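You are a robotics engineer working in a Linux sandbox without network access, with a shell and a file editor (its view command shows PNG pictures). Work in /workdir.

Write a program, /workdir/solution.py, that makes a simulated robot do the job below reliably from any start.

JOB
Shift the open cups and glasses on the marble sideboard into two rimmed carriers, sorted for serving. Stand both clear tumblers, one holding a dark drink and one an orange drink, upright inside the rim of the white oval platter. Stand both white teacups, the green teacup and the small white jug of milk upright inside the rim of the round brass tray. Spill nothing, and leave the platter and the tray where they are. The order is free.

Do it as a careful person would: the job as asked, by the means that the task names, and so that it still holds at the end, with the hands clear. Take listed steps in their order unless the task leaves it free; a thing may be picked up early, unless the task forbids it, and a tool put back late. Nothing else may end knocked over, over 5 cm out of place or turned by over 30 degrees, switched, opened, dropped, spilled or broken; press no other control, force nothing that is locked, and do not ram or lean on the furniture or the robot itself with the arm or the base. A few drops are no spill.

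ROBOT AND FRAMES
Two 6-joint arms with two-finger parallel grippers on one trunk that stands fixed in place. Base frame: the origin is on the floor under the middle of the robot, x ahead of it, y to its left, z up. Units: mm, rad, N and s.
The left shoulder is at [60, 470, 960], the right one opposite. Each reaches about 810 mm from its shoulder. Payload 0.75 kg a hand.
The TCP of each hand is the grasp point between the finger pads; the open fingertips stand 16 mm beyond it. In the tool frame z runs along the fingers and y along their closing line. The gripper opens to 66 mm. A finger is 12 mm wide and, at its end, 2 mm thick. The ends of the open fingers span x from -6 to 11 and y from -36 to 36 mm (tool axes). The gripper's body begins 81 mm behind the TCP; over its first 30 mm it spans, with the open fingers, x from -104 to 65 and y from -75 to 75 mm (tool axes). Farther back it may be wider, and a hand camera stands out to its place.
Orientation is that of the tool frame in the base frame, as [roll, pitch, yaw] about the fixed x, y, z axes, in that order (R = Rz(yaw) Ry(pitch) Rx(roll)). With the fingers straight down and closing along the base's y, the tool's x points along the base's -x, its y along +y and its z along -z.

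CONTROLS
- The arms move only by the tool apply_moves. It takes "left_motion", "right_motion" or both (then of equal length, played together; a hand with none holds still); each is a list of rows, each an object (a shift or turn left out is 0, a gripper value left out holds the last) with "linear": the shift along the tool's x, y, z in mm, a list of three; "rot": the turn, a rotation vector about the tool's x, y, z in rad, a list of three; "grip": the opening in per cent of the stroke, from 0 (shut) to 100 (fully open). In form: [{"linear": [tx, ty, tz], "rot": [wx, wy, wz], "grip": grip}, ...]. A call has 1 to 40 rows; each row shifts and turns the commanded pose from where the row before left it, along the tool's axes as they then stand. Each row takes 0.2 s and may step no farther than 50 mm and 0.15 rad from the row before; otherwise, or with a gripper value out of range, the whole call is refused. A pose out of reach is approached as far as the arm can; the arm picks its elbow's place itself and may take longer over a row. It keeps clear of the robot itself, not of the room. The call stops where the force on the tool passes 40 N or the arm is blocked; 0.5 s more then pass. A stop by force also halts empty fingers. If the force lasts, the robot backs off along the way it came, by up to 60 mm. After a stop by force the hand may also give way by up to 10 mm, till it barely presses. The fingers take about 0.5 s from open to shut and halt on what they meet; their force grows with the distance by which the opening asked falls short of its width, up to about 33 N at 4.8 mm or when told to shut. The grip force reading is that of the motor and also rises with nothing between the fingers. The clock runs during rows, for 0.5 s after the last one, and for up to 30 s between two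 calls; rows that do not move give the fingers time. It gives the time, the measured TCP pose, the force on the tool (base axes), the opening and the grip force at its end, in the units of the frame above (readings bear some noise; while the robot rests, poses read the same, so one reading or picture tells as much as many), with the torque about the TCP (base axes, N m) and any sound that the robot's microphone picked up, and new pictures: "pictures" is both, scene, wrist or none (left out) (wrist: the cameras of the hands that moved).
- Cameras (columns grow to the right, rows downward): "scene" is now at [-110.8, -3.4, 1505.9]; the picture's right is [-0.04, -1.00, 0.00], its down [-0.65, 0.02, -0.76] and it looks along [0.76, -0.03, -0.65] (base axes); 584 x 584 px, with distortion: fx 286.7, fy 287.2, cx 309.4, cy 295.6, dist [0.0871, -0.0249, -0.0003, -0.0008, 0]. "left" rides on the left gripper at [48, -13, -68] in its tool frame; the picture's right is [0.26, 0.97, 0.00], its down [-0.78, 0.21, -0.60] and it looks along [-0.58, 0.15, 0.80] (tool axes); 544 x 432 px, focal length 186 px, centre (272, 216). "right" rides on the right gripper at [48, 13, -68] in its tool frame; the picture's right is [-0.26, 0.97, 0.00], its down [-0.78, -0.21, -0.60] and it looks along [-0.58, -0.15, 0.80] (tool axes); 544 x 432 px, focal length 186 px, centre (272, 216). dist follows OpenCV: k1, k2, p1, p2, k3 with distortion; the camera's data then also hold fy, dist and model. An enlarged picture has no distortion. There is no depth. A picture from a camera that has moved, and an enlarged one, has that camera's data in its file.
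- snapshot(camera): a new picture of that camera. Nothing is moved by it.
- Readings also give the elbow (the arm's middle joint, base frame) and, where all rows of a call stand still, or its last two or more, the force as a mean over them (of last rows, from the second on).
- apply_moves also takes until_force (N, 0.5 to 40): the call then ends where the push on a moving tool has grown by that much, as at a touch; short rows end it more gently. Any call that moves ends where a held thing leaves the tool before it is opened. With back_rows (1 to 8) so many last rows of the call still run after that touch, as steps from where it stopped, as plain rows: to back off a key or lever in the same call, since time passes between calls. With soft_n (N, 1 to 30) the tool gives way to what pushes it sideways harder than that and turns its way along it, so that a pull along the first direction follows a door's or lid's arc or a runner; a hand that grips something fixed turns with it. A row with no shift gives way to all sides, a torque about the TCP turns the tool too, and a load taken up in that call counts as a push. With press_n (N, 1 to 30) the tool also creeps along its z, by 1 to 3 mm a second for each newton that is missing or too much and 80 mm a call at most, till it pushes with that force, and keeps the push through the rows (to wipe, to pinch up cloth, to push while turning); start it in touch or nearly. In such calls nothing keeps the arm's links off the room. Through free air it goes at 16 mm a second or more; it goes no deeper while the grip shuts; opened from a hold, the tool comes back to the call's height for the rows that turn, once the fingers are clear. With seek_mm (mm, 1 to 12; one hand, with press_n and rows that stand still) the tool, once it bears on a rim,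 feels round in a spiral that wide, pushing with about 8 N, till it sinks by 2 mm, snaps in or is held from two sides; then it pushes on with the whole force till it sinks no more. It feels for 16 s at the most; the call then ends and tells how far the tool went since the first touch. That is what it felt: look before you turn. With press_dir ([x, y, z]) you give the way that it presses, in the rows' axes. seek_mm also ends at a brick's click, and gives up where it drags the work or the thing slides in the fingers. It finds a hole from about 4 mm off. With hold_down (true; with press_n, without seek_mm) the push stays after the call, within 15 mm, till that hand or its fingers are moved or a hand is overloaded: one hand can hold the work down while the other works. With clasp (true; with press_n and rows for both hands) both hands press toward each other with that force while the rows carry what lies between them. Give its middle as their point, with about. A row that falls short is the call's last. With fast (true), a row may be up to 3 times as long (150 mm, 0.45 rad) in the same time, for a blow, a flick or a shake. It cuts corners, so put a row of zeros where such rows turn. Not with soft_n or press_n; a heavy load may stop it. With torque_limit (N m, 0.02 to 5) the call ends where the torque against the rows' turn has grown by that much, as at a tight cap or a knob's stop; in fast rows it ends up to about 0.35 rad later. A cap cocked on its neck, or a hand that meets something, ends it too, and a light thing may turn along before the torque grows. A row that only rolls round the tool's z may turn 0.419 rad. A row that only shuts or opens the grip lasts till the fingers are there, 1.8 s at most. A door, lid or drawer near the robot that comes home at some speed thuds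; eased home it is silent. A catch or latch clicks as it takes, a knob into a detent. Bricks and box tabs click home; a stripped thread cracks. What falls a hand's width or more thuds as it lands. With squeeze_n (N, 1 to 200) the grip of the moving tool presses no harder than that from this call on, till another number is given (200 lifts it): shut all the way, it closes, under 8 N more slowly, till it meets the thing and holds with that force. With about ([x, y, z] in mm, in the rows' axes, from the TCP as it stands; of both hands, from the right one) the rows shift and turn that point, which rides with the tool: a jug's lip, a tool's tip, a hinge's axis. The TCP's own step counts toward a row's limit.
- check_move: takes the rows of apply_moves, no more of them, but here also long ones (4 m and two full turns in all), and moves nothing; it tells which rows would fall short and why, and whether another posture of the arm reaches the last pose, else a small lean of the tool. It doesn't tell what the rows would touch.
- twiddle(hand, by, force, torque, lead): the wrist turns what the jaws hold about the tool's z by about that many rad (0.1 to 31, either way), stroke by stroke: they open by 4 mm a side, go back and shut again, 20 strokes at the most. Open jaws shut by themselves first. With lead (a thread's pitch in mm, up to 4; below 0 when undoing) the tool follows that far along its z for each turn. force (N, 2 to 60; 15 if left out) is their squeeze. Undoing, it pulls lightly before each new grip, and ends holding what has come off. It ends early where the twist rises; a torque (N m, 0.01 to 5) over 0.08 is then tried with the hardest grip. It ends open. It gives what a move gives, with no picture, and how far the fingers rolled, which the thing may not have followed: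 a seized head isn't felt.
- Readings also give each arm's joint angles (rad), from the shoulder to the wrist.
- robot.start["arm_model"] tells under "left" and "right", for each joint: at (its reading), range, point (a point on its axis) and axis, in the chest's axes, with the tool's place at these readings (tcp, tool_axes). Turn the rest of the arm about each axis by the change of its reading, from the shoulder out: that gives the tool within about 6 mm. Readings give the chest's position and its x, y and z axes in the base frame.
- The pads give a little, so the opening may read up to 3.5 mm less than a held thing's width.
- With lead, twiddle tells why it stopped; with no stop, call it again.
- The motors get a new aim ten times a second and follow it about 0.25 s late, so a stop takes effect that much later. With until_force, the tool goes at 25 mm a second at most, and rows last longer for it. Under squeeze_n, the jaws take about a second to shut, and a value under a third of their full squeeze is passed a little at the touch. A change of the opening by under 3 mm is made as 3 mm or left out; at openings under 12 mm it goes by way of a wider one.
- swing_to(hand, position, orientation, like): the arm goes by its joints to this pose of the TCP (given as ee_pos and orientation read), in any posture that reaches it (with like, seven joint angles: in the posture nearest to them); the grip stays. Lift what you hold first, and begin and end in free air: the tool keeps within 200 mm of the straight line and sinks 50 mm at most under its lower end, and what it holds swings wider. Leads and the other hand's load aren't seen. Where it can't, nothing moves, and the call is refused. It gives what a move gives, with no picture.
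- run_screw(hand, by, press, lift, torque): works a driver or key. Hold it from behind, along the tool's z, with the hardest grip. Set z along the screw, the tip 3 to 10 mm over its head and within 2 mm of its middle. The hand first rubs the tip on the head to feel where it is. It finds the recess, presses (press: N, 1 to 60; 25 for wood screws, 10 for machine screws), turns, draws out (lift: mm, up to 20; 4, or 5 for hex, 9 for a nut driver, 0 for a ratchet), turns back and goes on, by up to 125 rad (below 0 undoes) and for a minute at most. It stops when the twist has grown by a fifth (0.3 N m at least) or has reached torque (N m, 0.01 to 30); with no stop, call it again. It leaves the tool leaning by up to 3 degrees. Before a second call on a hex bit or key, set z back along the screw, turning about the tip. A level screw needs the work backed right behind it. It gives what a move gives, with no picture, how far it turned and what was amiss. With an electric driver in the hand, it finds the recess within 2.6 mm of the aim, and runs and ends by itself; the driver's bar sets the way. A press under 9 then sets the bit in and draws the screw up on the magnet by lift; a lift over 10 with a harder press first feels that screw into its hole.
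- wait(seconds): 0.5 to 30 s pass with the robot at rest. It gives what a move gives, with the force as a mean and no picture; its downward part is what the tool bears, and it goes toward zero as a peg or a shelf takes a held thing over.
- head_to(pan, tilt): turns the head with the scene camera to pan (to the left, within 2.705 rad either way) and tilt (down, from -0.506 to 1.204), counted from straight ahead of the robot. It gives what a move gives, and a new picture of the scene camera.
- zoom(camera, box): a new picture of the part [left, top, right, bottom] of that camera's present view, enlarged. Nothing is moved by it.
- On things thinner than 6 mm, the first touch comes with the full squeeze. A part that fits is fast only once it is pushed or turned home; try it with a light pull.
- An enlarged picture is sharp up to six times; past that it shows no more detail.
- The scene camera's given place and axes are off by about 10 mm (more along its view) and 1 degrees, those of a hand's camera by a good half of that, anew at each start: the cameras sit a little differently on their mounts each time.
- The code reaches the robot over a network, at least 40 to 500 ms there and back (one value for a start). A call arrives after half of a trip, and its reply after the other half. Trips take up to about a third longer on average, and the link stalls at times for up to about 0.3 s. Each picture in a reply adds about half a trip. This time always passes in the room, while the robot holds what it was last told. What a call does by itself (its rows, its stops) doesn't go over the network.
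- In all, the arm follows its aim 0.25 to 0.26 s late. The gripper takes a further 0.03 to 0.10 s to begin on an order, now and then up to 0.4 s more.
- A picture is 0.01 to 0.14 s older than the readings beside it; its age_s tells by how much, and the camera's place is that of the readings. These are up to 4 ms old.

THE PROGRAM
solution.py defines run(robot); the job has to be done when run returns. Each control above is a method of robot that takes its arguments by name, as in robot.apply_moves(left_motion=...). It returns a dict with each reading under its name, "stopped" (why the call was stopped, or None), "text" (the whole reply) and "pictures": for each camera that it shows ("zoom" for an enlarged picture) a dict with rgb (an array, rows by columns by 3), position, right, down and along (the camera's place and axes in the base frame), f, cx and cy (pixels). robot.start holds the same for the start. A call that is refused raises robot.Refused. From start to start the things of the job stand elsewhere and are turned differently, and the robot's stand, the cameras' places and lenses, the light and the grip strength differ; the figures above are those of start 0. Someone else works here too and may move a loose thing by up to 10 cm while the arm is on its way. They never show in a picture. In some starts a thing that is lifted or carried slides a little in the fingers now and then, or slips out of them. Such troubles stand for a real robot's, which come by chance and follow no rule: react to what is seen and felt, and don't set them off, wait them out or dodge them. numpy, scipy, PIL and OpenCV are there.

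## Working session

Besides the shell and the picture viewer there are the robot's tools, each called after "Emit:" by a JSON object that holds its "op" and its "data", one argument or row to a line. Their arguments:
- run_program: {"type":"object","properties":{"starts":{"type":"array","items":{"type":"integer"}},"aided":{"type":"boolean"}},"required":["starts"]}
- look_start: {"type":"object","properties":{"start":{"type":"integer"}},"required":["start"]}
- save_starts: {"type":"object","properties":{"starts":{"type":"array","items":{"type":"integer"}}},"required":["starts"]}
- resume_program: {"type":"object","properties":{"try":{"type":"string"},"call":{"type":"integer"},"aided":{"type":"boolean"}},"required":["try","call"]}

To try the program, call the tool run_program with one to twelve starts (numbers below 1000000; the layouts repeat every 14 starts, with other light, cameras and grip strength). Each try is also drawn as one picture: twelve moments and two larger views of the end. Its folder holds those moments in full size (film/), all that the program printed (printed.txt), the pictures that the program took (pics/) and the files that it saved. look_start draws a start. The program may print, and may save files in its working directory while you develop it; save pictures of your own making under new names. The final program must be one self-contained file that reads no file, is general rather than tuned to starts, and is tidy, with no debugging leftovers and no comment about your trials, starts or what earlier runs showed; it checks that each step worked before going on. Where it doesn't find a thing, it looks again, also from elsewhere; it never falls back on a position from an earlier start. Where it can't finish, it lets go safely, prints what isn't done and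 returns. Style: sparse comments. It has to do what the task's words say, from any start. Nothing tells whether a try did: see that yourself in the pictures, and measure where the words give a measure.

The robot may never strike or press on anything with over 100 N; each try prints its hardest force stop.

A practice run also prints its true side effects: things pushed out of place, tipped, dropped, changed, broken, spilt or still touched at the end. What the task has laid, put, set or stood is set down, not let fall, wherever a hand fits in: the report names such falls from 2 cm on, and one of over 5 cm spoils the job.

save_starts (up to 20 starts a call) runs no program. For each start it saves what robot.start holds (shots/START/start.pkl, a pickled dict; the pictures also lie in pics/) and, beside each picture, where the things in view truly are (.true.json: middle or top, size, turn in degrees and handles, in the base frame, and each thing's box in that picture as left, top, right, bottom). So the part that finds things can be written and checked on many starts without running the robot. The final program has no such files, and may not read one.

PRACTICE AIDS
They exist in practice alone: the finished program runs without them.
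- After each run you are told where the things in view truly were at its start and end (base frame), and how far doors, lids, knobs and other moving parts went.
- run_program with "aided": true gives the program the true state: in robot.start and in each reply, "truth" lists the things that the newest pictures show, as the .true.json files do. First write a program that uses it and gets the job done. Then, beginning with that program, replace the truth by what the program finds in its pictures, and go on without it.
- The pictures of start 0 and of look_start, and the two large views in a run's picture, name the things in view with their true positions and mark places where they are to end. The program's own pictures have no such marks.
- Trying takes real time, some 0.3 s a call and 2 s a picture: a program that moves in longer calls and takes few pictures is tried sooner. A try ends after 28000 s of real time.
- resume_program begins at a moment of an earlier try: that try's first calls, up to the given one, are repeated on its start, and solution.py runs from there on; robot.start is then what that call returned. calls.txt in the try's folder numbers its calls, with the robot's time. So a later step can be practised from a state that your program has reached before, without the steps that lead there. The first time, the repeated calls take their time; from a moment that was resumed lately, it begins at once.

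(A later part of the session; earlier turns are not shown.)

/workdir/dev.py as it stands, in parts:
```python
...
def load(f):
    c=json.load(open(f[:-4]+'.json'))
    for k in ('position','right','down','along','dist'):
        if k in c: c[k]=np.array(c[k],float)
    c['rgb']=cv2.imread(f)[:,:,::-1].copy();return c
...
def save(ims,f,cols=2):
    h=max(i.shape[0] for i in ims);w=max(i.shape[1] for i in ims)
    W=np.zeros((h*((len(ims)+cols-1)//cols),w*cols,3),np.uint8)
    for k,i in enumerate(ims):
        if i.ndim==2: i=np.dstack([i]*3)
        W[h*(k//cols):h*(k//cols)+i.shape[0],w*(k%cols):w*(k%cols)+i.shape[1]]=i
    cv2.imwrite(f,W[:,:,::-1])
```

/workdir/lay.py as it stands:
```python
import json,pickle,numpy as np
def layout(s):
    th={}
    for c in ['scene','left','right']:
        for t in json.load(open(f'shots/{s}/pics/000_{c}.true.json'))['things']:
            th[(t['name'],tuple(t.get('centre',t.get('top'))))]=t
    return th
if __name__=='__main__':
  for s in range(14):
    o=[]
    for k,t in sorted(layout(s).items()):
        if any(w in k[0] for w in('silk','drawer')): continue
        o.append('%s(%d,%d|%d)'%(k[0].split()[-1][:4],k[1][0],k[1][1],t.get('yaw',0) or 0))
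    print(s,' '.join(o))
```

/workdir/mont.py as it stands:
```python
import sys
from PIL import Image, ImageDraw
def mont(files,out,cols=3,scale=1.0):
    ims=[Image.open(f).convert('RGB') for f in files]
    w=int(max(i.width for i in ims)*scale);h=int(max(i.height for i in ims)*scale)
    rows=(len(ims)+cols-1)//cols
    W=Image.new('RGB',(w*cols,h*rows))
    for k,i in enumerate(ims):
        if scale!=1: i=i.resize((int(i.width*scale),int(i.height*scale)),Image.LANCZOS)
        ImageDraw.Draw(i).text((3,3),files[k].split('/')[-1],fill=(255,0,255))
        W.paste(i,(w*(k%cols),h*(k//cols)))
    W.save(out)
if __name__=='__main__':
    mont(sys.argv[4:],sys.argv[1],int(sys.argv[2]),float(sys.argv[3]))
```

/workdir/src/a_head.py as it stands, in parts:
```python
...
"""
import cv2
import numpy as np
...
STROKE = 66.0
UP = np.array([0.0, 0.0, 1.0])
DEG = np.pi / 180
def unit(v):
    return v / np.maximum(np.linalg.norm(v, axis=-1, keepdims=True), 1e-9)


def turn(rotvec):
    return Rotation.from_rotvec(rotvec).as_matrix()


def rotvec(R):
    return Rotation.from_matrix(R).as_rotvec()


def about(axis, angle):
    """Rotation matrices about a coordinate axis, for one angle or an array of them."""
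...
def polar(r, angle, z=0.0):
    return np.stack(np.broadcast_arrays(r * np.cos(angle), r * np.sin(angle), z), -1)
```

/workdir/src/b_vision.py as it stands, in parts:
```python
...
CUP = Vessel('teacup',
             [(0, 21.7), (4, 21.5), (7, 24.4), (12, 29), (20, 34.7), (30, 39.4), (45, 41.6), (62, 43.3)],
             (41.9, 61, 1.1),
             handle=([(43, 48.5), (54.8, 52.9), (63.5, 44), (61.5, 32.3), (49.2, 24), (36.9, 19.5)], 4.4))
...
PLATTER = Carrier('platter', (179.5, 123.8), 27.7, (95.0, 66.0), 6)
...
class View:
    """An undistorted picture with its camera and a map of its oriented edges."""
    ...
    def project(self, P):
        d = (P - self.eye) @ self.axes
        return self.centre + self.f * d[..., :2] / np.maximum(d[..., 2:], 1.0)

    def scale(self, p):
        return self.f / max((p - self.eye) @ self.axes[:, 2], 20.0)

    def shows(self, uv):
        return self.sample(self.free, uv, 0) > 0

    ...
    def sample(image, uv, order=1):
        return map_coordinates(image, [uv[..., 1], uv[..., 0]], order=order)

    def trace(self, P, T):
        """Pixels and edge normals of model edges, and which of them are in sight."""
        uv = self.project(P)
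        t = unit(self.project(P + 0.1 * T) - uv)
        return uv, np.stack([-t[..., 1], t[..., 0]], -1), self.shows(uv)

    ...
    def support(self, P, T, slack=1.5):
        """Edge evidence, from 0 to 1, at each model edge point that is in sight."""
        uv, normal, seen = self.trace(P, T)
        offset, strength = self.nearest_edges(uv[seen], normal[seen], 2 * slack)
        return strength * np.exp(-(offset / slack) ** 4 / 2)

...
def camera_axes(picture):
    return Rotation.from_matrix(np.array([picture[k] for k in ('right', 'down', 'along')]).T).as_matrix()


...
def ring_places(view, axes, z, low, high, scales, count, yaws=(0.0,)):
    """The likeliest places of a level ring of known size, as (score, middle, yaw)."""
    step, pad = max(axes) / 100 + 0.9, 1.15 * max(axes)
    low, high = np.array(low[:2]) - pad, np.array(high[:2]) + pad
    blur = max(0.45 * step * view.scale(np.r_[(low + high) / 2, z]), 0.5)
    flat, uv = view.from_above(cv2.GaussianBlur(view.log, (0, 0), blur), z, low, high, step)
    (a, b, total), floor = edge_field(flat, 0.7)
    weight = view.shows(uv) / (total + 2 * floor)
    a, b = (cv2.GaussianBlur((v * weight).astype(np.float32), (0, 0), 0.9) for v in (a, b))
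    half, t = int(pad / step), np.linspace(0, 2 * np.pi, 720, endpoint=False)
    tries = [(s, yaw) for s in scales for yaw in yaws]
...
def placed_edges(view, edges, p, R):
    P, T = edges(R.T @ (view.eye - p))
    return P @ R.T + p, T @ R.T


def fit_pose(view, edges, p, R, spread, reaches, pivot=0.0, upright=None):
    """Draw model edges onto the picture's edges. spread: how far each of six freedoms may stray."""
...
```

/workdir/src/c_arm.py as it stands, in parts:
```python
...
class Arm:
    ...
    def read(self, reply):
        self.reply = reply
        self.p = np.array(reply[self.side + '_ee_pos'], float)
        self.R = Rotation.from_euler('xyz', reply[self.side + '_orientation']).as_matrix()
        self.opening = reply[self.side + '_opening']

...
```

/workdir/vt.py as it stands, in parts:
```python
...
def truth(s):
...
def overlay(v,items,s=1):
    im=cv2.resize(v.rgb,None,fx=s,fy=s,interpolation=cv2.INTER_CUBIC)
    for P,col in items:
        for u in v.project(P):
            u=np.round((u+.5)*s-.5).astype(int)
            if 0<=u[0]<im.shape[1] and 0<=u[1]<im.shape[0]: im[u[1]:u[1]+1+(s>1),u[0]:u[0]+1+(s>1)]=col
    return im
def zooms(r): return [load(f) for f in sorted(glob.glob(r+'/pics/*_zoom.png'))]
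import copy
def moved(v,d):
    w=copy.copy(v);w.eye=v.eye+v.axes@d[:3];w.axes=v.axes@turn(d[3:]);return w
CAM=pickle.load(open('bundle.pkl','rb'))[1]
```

View /tmp/m.png

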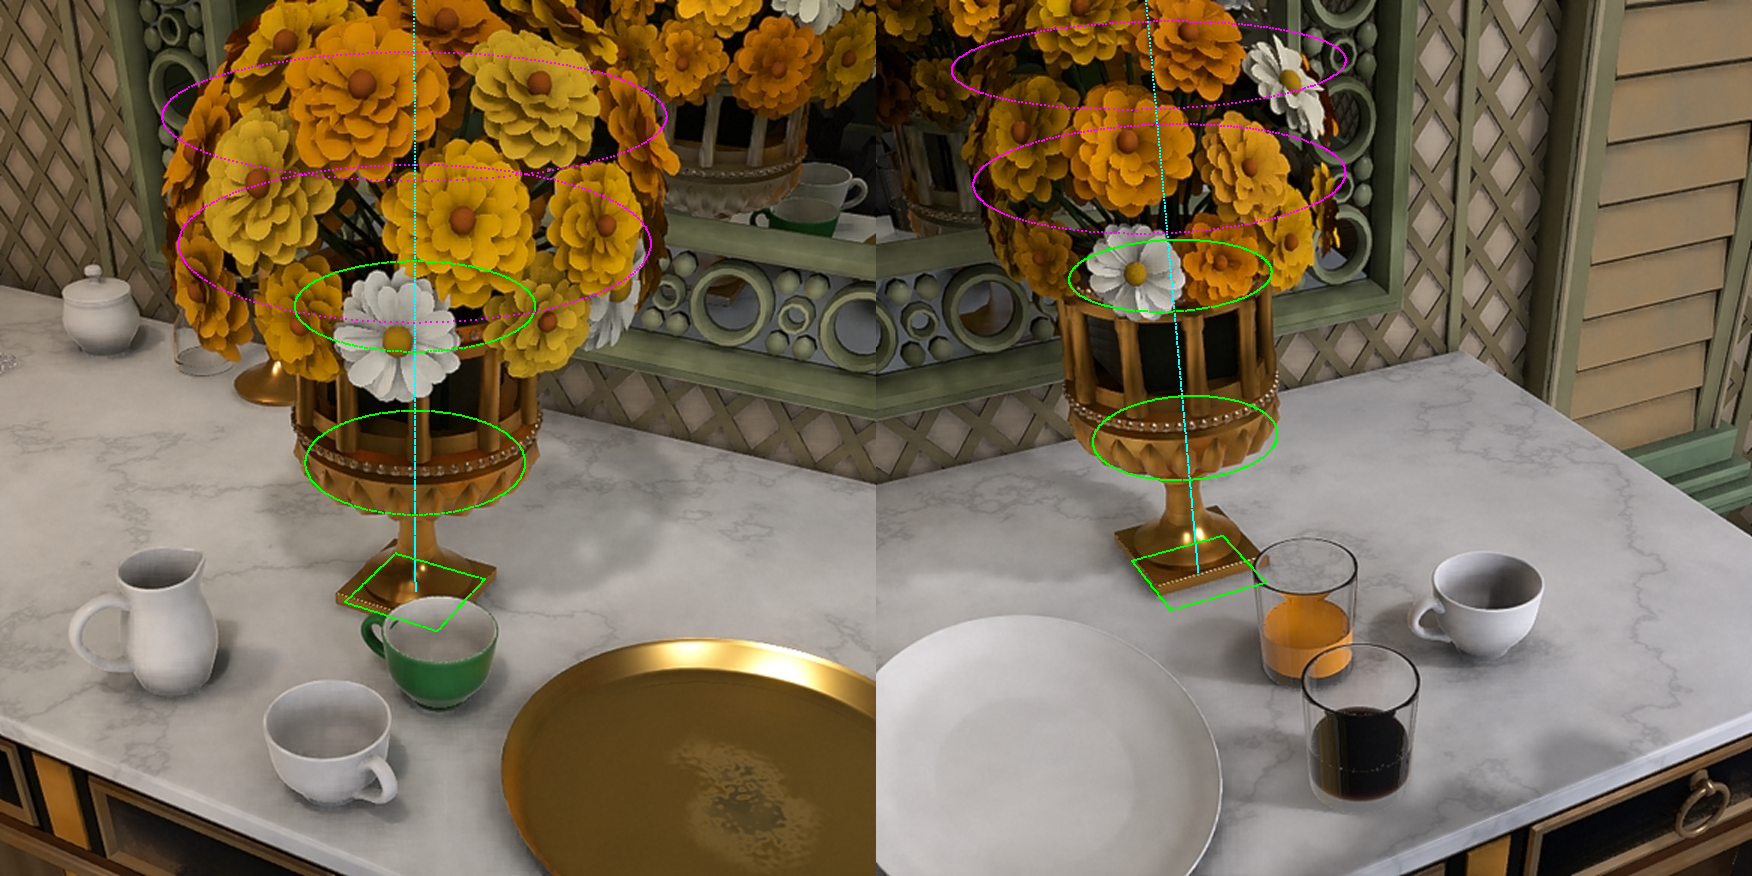

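```bash
cd /workdir && ls runs/003_start0/pics | grep png | tr '\n' ' '; cat e1.py; python3 mont.py /tmp/m.png 3 0.9 $(ls runs/003_start0/pics/*zoom.png | head -6)
```

```text
000_left.png 000_right.png 000_scene.png 014_scene.png 015_zoom.png 017_zoom.png 018_right.png 018_scene.png 019_zoom.png 020_right.png 020_scene.png 021_zoom.png 022_zoom.png 023_right.png 023_scene.png 024_zoom.png 025_zoom.png 026_right.png 026_scene.png 027_zoom.png 028_zoom.png 029_right.png 029_scene.png 030_zoom.png 031_right.png 031_scene.png 032_zoom.png def run(robot):
    a=A(robot)
    for i in range(3): a.go('right',*a.cmd['right'])
    a.go('left',[250,250,1150],ori(0,0))
    a.go('left',[200,400,1150],ori(0,0))
    a.go('left',[200,650,1150],ori(45,0))
    for i in range(3): a.go('left',*a.cmd['left'])
    a.go('right',[280,-450,1150],ori(0,0))
    a.go('right',[400,-100,1100],ori(0,0))
    cam=robot.head_to(pan=0,tilt=0.7)['pictures']['scene']
    zoom_at(robot,cam,'scene',[400,-100,1200],90)
    a.go('right',[400,-100,1100],ori(80,0))
    zoom_at(robot,cam,'scene',[400,-100,1200],90)
    a.go('right',[380,50,1100],ori(90,90),pictures='both')
    zoom_at(robot,cam,'scene',[380,-50,1100],90)
    R=ori(90,90)
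    for ang in (-40,50,-130):
        a.go('right',[380,50,1130],R@Rot.from_euler('z',ang,degrees=True).as_matrix(),pictures='both')
        zoom_at(robot,cam,'scene',[380,-50,1130],80)
        zoom_at(robot,cam,'scene',[380,10,1130],45)
    a.go('right',*a.cmd['right'],grip=0,pictures='both')
    zoom_at(robot,cam,'scene',[380,10,1130],45)
    a.go('right',[380,50,1130],R@Rot.from_euler('z',-40,degrees=True).as_matrix(),pictures='both')
    zoom_at(robot,cam,'scene',[380,10,1130],45)
    print(a.r['text'])
```

View /tmp/m.png

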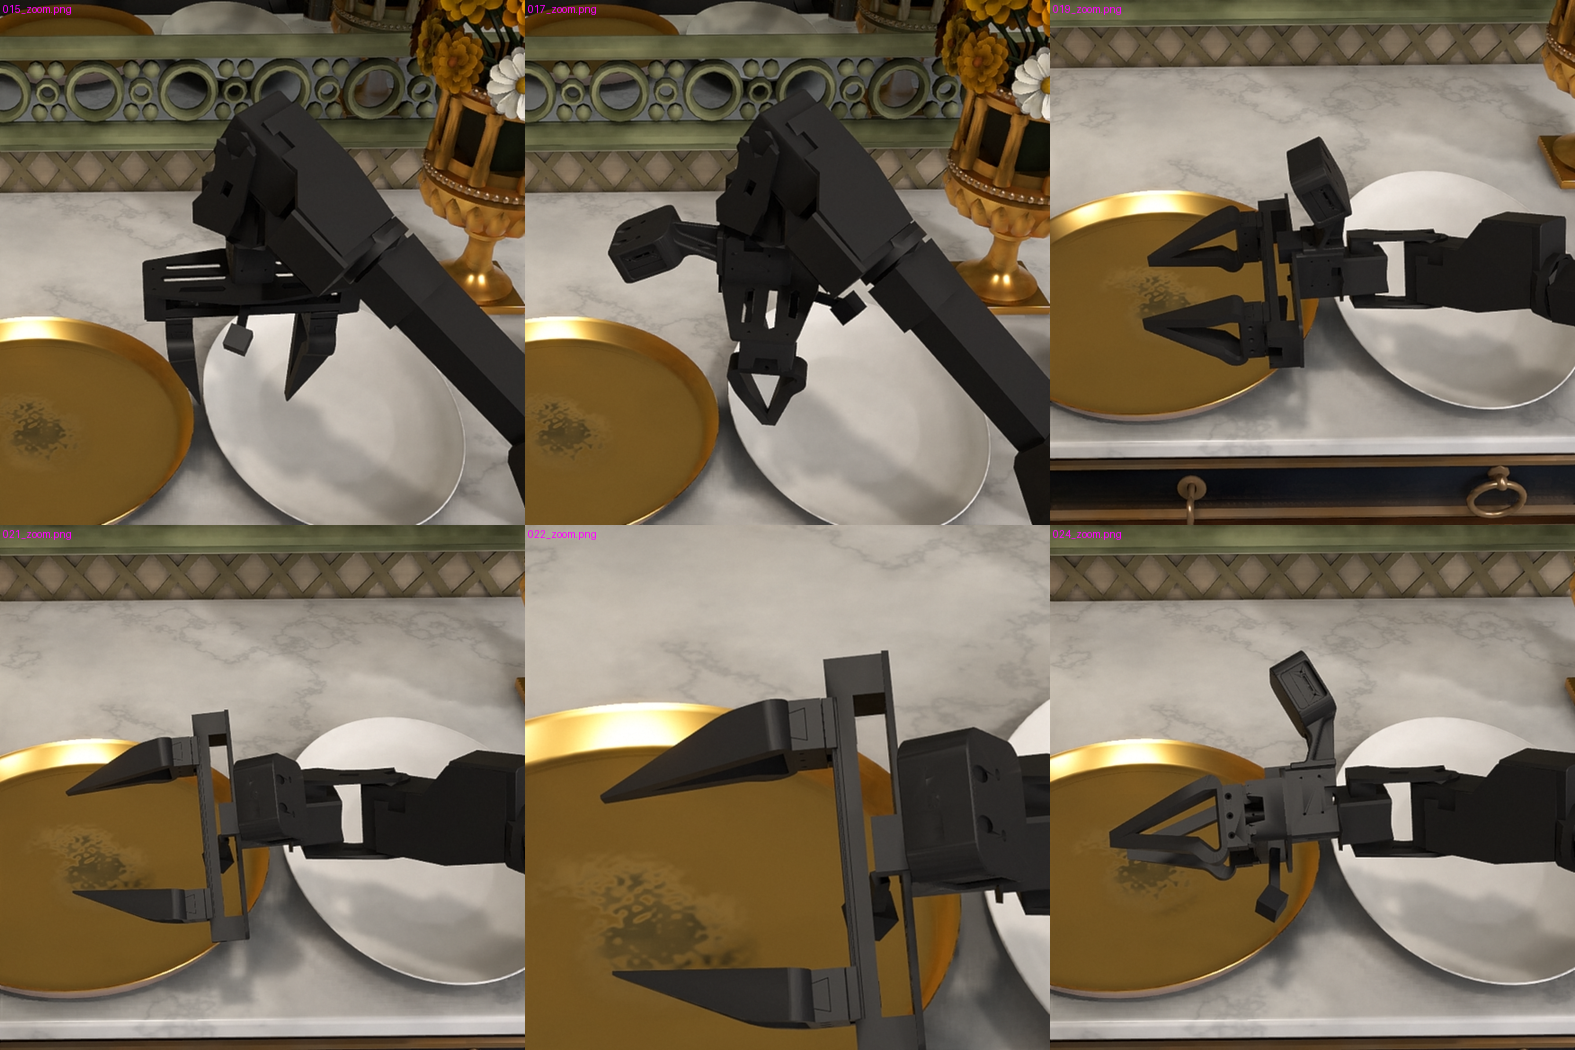

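```bash
cd /workdir && cat > /tmp/t.py <<'E'
exec(open('vt.py').read())
ims=[]
WIDE=[(0,48),(14,48),(30,22),(80,16),(92,50),(115,88),(140,98),(205,98),(206,145),(250,172),(310,180),(370,160),(430,100),(455,30)]
TALL=[(0,45),(14,45),(30,22),(85,15),(97,45),(120,76),(145,85),(245,85),(246,110),(290,138),(350,145),(420,135),(480,95),(510,30)]
def sil(v,c,prof):
    z,r=np.array(prof,float).T;zz=np.arange(0,z[-1],2.);rr=np.interp(zz,z,r)
    m=np.zeros(v.rgb.shape[:2],np.uint8)
    for a,b in zip(zz,rr): cv2.fillPoly(m,[np.round(v.project(c+polar(b,np.linspace(0,6.28,60),a))).astype(np.int32)],1)
    im=v.rgb.copy();im[(m-cv2.erode(m,np.ones((3,3),np.uint8)))>0]=(0,255,255);return im
r='runs/008_start25';s=25;Z=zooms(r);pl=[t for t in truth(s) if t[0] is PLATTER][0][1]-[15,-300,0]
ims.append(sil(moved(View(Z[3]),CAM[s]),pl+[130,325,0],WIDE));ims.append(sil(moved(View(Z[6]),CAM[s]),pl+[245,-520,0],TALL))
v=View(load('runs/005_start0/pics/034_zoom.png'));T=truth(0);g=[t for t in T if t[0] is CUP and t[1][0]>500][0]
print(v.eye)
c=np.array([650,415,930.])
v=moved(v,np.r_[0,0,0,0,0,0.])
im=sil(v,c,WIDE)
for u in v.project(placed_edges(v,CUP.edges,g[1],about(2,g[2]))[0]).astype(int):
    if 0<=u[1]<432: im[u[1],u[0]]=(255,0,255)
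ims.append(im[::-1,::-1])
save(ims,'/tmp/m.png',3)
E
python3 - < /tmp/t.py
```

```text
[ 433.1  -63.6 1062. ]
```

View /tmp/m.png

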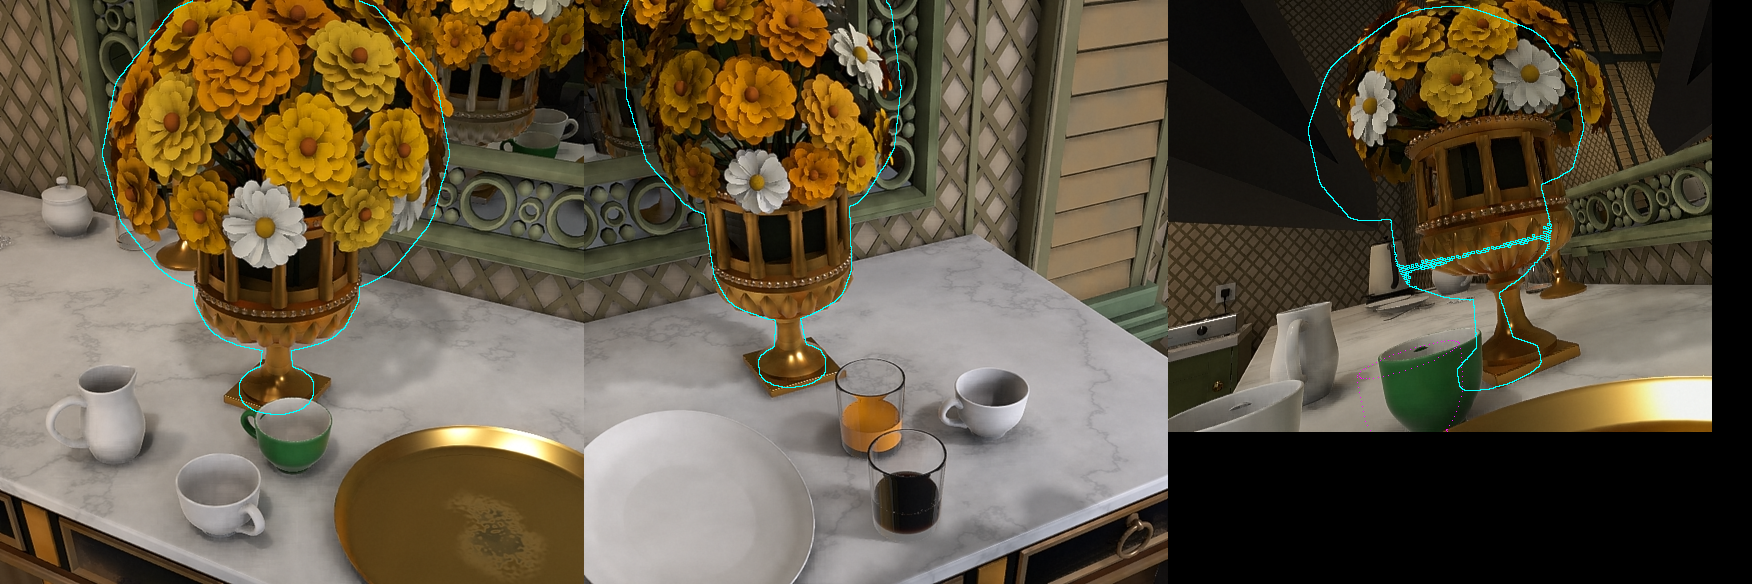

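```bash
cd /workdir && cat > src/d_hand.py <<'E'


# ---------------------------------------------------------------- hand cameras

def finger_outline(opening, side):
    """The three straight edges that outline a fingertip in the hand camera: start, way and length."""
    y = side * opening / 2
    return ((np.array([7.0, y + side * 2.3, 16.2]), np.array([0.2, side * 0.44, -1]), 25),
            (np.array([7.0, y, 16.2]), np.array([-1.0, 0, 0]), 9.6),
            (np.array([-2.6, y, 16.2]), np.array([-0.35, side * 0.1, -1]), 45))


class HandCamera:
    """Finds its own place on the hand from the open fingertips, and masks the fingers."""

    def __init__(self, arm):
        self.arm, picture = arm, arm.robot.start['pictures'][arm.side]
        self.given = arm.R.T @ (np.array(picture['position']) - arm.p)
        self.eye, self.axes = self.given, arm.R.T @ camera_axes(picture)
        self.backdrop, self.samples = picture['rgb'].mean(2), 0

    def calibrate(self, picture):
        self.backdrop = np.maximum(self.backdrop, picture['rgb'].mean(2))
        self.samples += 1
        grey, view = cv2.GaussianBlur(self.backdrop, (0, 0), 0.7), View(picture, self.given, self.axes)
        P, T = [], []
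        for side in (-1, 1):
            for (start, way, length), sense in zip(finger_outline(STROKE, side), (1, -1, -1)):
                P.append(start + np.outer(np.linspace(1.2, length - 1, 12), way))
                T.append(np.tile(side * sense * way, (12, 1)))
        P, T, shift = np.concatenate(P), np.concatenate(T), np.zeros(3)
        for step, n, gap, most in ((1.2, 12, 1.5, 50), (0.25, 8, 0.8, 150)):
            shifts = shift + step * np.mgrid[-n:n + 1, -n:n + 1, -n:n + 1].reshape(3, -1).T
            uv, normal, _ = view.trace(P + shifts[:, None], T)
            contrast = view.sample(grey, uv - gap * normal) - view.sample(grey, uv + gap * normal)
            shift = shifts[np.minimum(contrast, most).mean(1).argmax()]
        self.eye = self.given - shift

    def view(self, picture):
        arm = self.arm
        view = View(picture, arm.p + arm.R @ self.eye, arm.R @ self.axes)
        for side in (-1, 1):
            (a, a_way, _), _, (b, b_way, _) = finger_outline(arm.opening, side)
            uv = view.project(arm.p + np.array([a + 30 * a_way, a, b, b + 30 * b_way]) @ arm.R.T)
            uv[[0, 3]] = uv[[1, 2]] + 3000 * unit(uv[[0, 3]] - uv[[1, 2]])
            cv2.fillPoly(view.free, [uv.round().astype(np.int32)], 0)
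        view.free = cv2.erode(view.free, np.ones((9, 9), np.uint8))
        return view

    def look(self):
        picture = self.arm.robot.snapshot(camera=self.arm.side)['pictures'][self.arm.side]
        if self.arm.opening > STROKE - 1 and self.samples < 2:
            self.calibrate(picture)
        return self.view(picture)


def evidence(view, shape, p, R):
    """How well the picture bears out the lip and the wall of a vessel, each from 0 to 1."""
    slack = max(1.5, 0.9 * view.scale(p + shape.lip_z * R[:, 2]))
    found = [view.support(*placed_edges(view, edges, p, R), slack) for edges in (shape.lip_edges, shape.wall_edges)]
    return np.array([votes.sum() / max(len(votes), 12) for votes in found])


def refine(view, shape, p, R, shift, tilt, reaches=(4, 3, 2, 1.5, 1), upright=None):
    spread = [shift] * 3 + [tilt, tilt, 1e-3 if shape.handle is None else 0.1]
    return fit_pose(view, shape.edges, p, R, spread, reaches, shape.lip_z, upright)


def search(view, shape, p, R, span):
    """The best fit of a vessel within span of a guess, allowing for a leaning hand: score, p, R."""
    lip, guesses = p + shape.lip_z * R[:, 2], []
    for tilt in [np.zeros(3), *polar(4.5 * DEG, np.arange(6) * np.pi / 3)]:
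        Q, leant = turn(tilt) @ R, copy(view)
        leant.eye, leant.axes = Q.T @ (view.eye - lip), Q.T @ view.axes
        scales = np.linalg.norm(leant.eye) / (np.linalg.norm(leant.eye) + np.arange(-24, 25, 8))
        for score, place, _ in ring_places(leant, (shape.lip_r,) * 2, 0, (-span, -span), (span, span), scales, 2):
            guesses.append((score, lip + Q @ (place - shape.lip_z * UP), Q))
    fits = [refine(view, shape, q, Q, 20, 4 * DEG, upright=R)
            for _, q, Q in sorted(guesses, key=lambda guess: -guess[0])[:7]]
    return max(((evidence(view, shape, *fit) @ [0.65, 0.35], *fit) for fit in fits), key=lambda found: found[0])
E
sed -i 's/^import cv2$/from copy import copy\n\nimport cv2/' src/a_head.py
sed -i 's/^import copy$//; s/w=copy.copy(v)/w=copy(v)/' vt.py
cat > /tmp/t.py <<'E'
exec(open('vt.py').read());exec(open('src/d_hand.py').read())
from types import SimpleNamespace as NS
st=pickle.load(open('shots/0/start.pkl','rb'))
def mk(st,h):
    a=NS(robot=NS(start=st),side=h,p=np.array(st[h+'_ee_pos']),R=Rotation.from_euler('xyz',st[h+'_orientation']).as_matrix(),opening=66);return HandCamera(a)
t=time.time()
for s in range(4):
    S=pickle.load(open(f'shots/{s}/start.pkl','rb'))
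    for h in('left','right'):
        c=mk(S,h);c.calibrate(S['pictures'][h]);print(c.given-c.eye,end=' ')
print(time.time()-t)
T=truth(0);C={h:mk(st,h) for h in('left','right')};ims=[]
C['left'].calibrate(load('runs/005_start0/pics/014_left.png'));C['right'].calibrate(load('runs/005_start0/pics/029_right.png'))
print([c.given-c.eye for c in C.values()])
for f,h,xy in(('014_left','left',(435,570)),('015_zoom','left',(435,570)),('016_left','left',(435,570)),('018_zoom','left',(435,570)),('019_left','left',(389,330)),('020_zoom','left',(389,330)),('021_left','left',(389,330)),('022_zoom','left',(389,330)),('029_right','right',(389,-412)),('030_zoom','right',(389,-412))):
    pic=load(f'runs/005_start0/pics/{f}.png');c=C[h];c.arm.R=camera_axes(pic)@c.axes.T;c.arm.p=pic['position']-c.arm.R@c.given
    v=c.view(pic);sh,p,y=min(T,key=lambda t:np.linalg.norm(t[1][:2]-xy));t=time.time()
    sc,q,Q=search(v,sh,p+[12,-12,0],about(2,y),35)
    print(f,sh.name,round(sc,2),evidence(v,sh,q,Q).round(2).tolist(),q+sh.lip_z*Q[:,2]-p-sh.lip_z*UP,rotvec(Q@about(2,-y))/DEG,round(time.time()-t,1))
    P=placed_edges(v,sh.edges,q,Q)[0];im=overlay(v,[(P[v.shows(v.project(P))],(0,255,0))],1);im[v.free==0,0]+=40
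    if 'zoom' not in f: ims.append(im)
save(ims,'/tmp/m.png',3)
E
python3 - < /tmp/t.py
```

```text
[-7.5 -0.7  4.3] [ 6.   0.  -4.5] [-4.  -0.5  4.3] [ 9.6  5.8 -9.5] [-1.9  1.4  2.9] [-1.6 -0.9  1.7] [-4.3  3.8  8.3] [-8.9  6.   7.7] 12.282959938049316
[array([-7.5, -0.7,  4.3]), array([ 6.5, -0.2, -3.6])]Traceback (most recent call last):
  File "<stdin>", line 18, in <module>
  File "<string>", line 76, in search
  File "<string>", line 263, in ring_places
IndexError: index 55 is out of bounds for axis 0 with size 55
```

```bash
cd /workdir && sed -i 's/step, pad = max(axes) \/ 100 + 0.9, 1.15 \* max(axes)/step, pad = max(axes) \/ 100 + 0.9, max(scales) * max(axes) + 8/' src/b_vision.py && python3 - < /tmp/t.py | tail -10
```

```text
014_left milk jug 0.83 [0.78, 0.92] [-2.2  4.7  1.7] [ 2.6 -0.3  1.2] 0.9
015_zoom milk jug 0.77 [0.7, 0.88] [-2.5  4.5  2.4] [2.7 0.1 1.1] 1.2
016_left milk jug 0.82 [0.87, 0.71] [-1.2  4.1 -2. ] [1.  1.3 1.1] 0.9
018_zoom milk jug 0.79 [0.78, 0.81] [-4.5  2.7  0.9] [1.8 0.4 1.7] 0.9
019_left teacup 0.83 [0.77, 0.93] [2.7 4.9 4.5] [ 2.2 -2.   2.3] 0.9
020_zoom teacup 0.91 [0.89, 0.95] [2.8 5.5 4.3] [ 2.1 -1.7  1.8] 1.0
021_left teacup 0.8 [0.72, 0.96] [4.4 5.5 2.9] [ 2.1 -0.7  2.4] 0.8
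022_zoom teacup 0.9 [0.87, 0.96] [4.1 5.5 1.9] [ 2.1 -1.8  0.1] 1.1
029_right tumbler 0.85 [0.9, 0.76] [ 1.2  8.7 -1.8] [ 3.8 -0.2  0. ] 1.0
030_zoom tumbler 0.86 [0.88, 0.83] [-0.1  7.7 -1.3] [ 3.4  0.1 -0. ] 1.4
```

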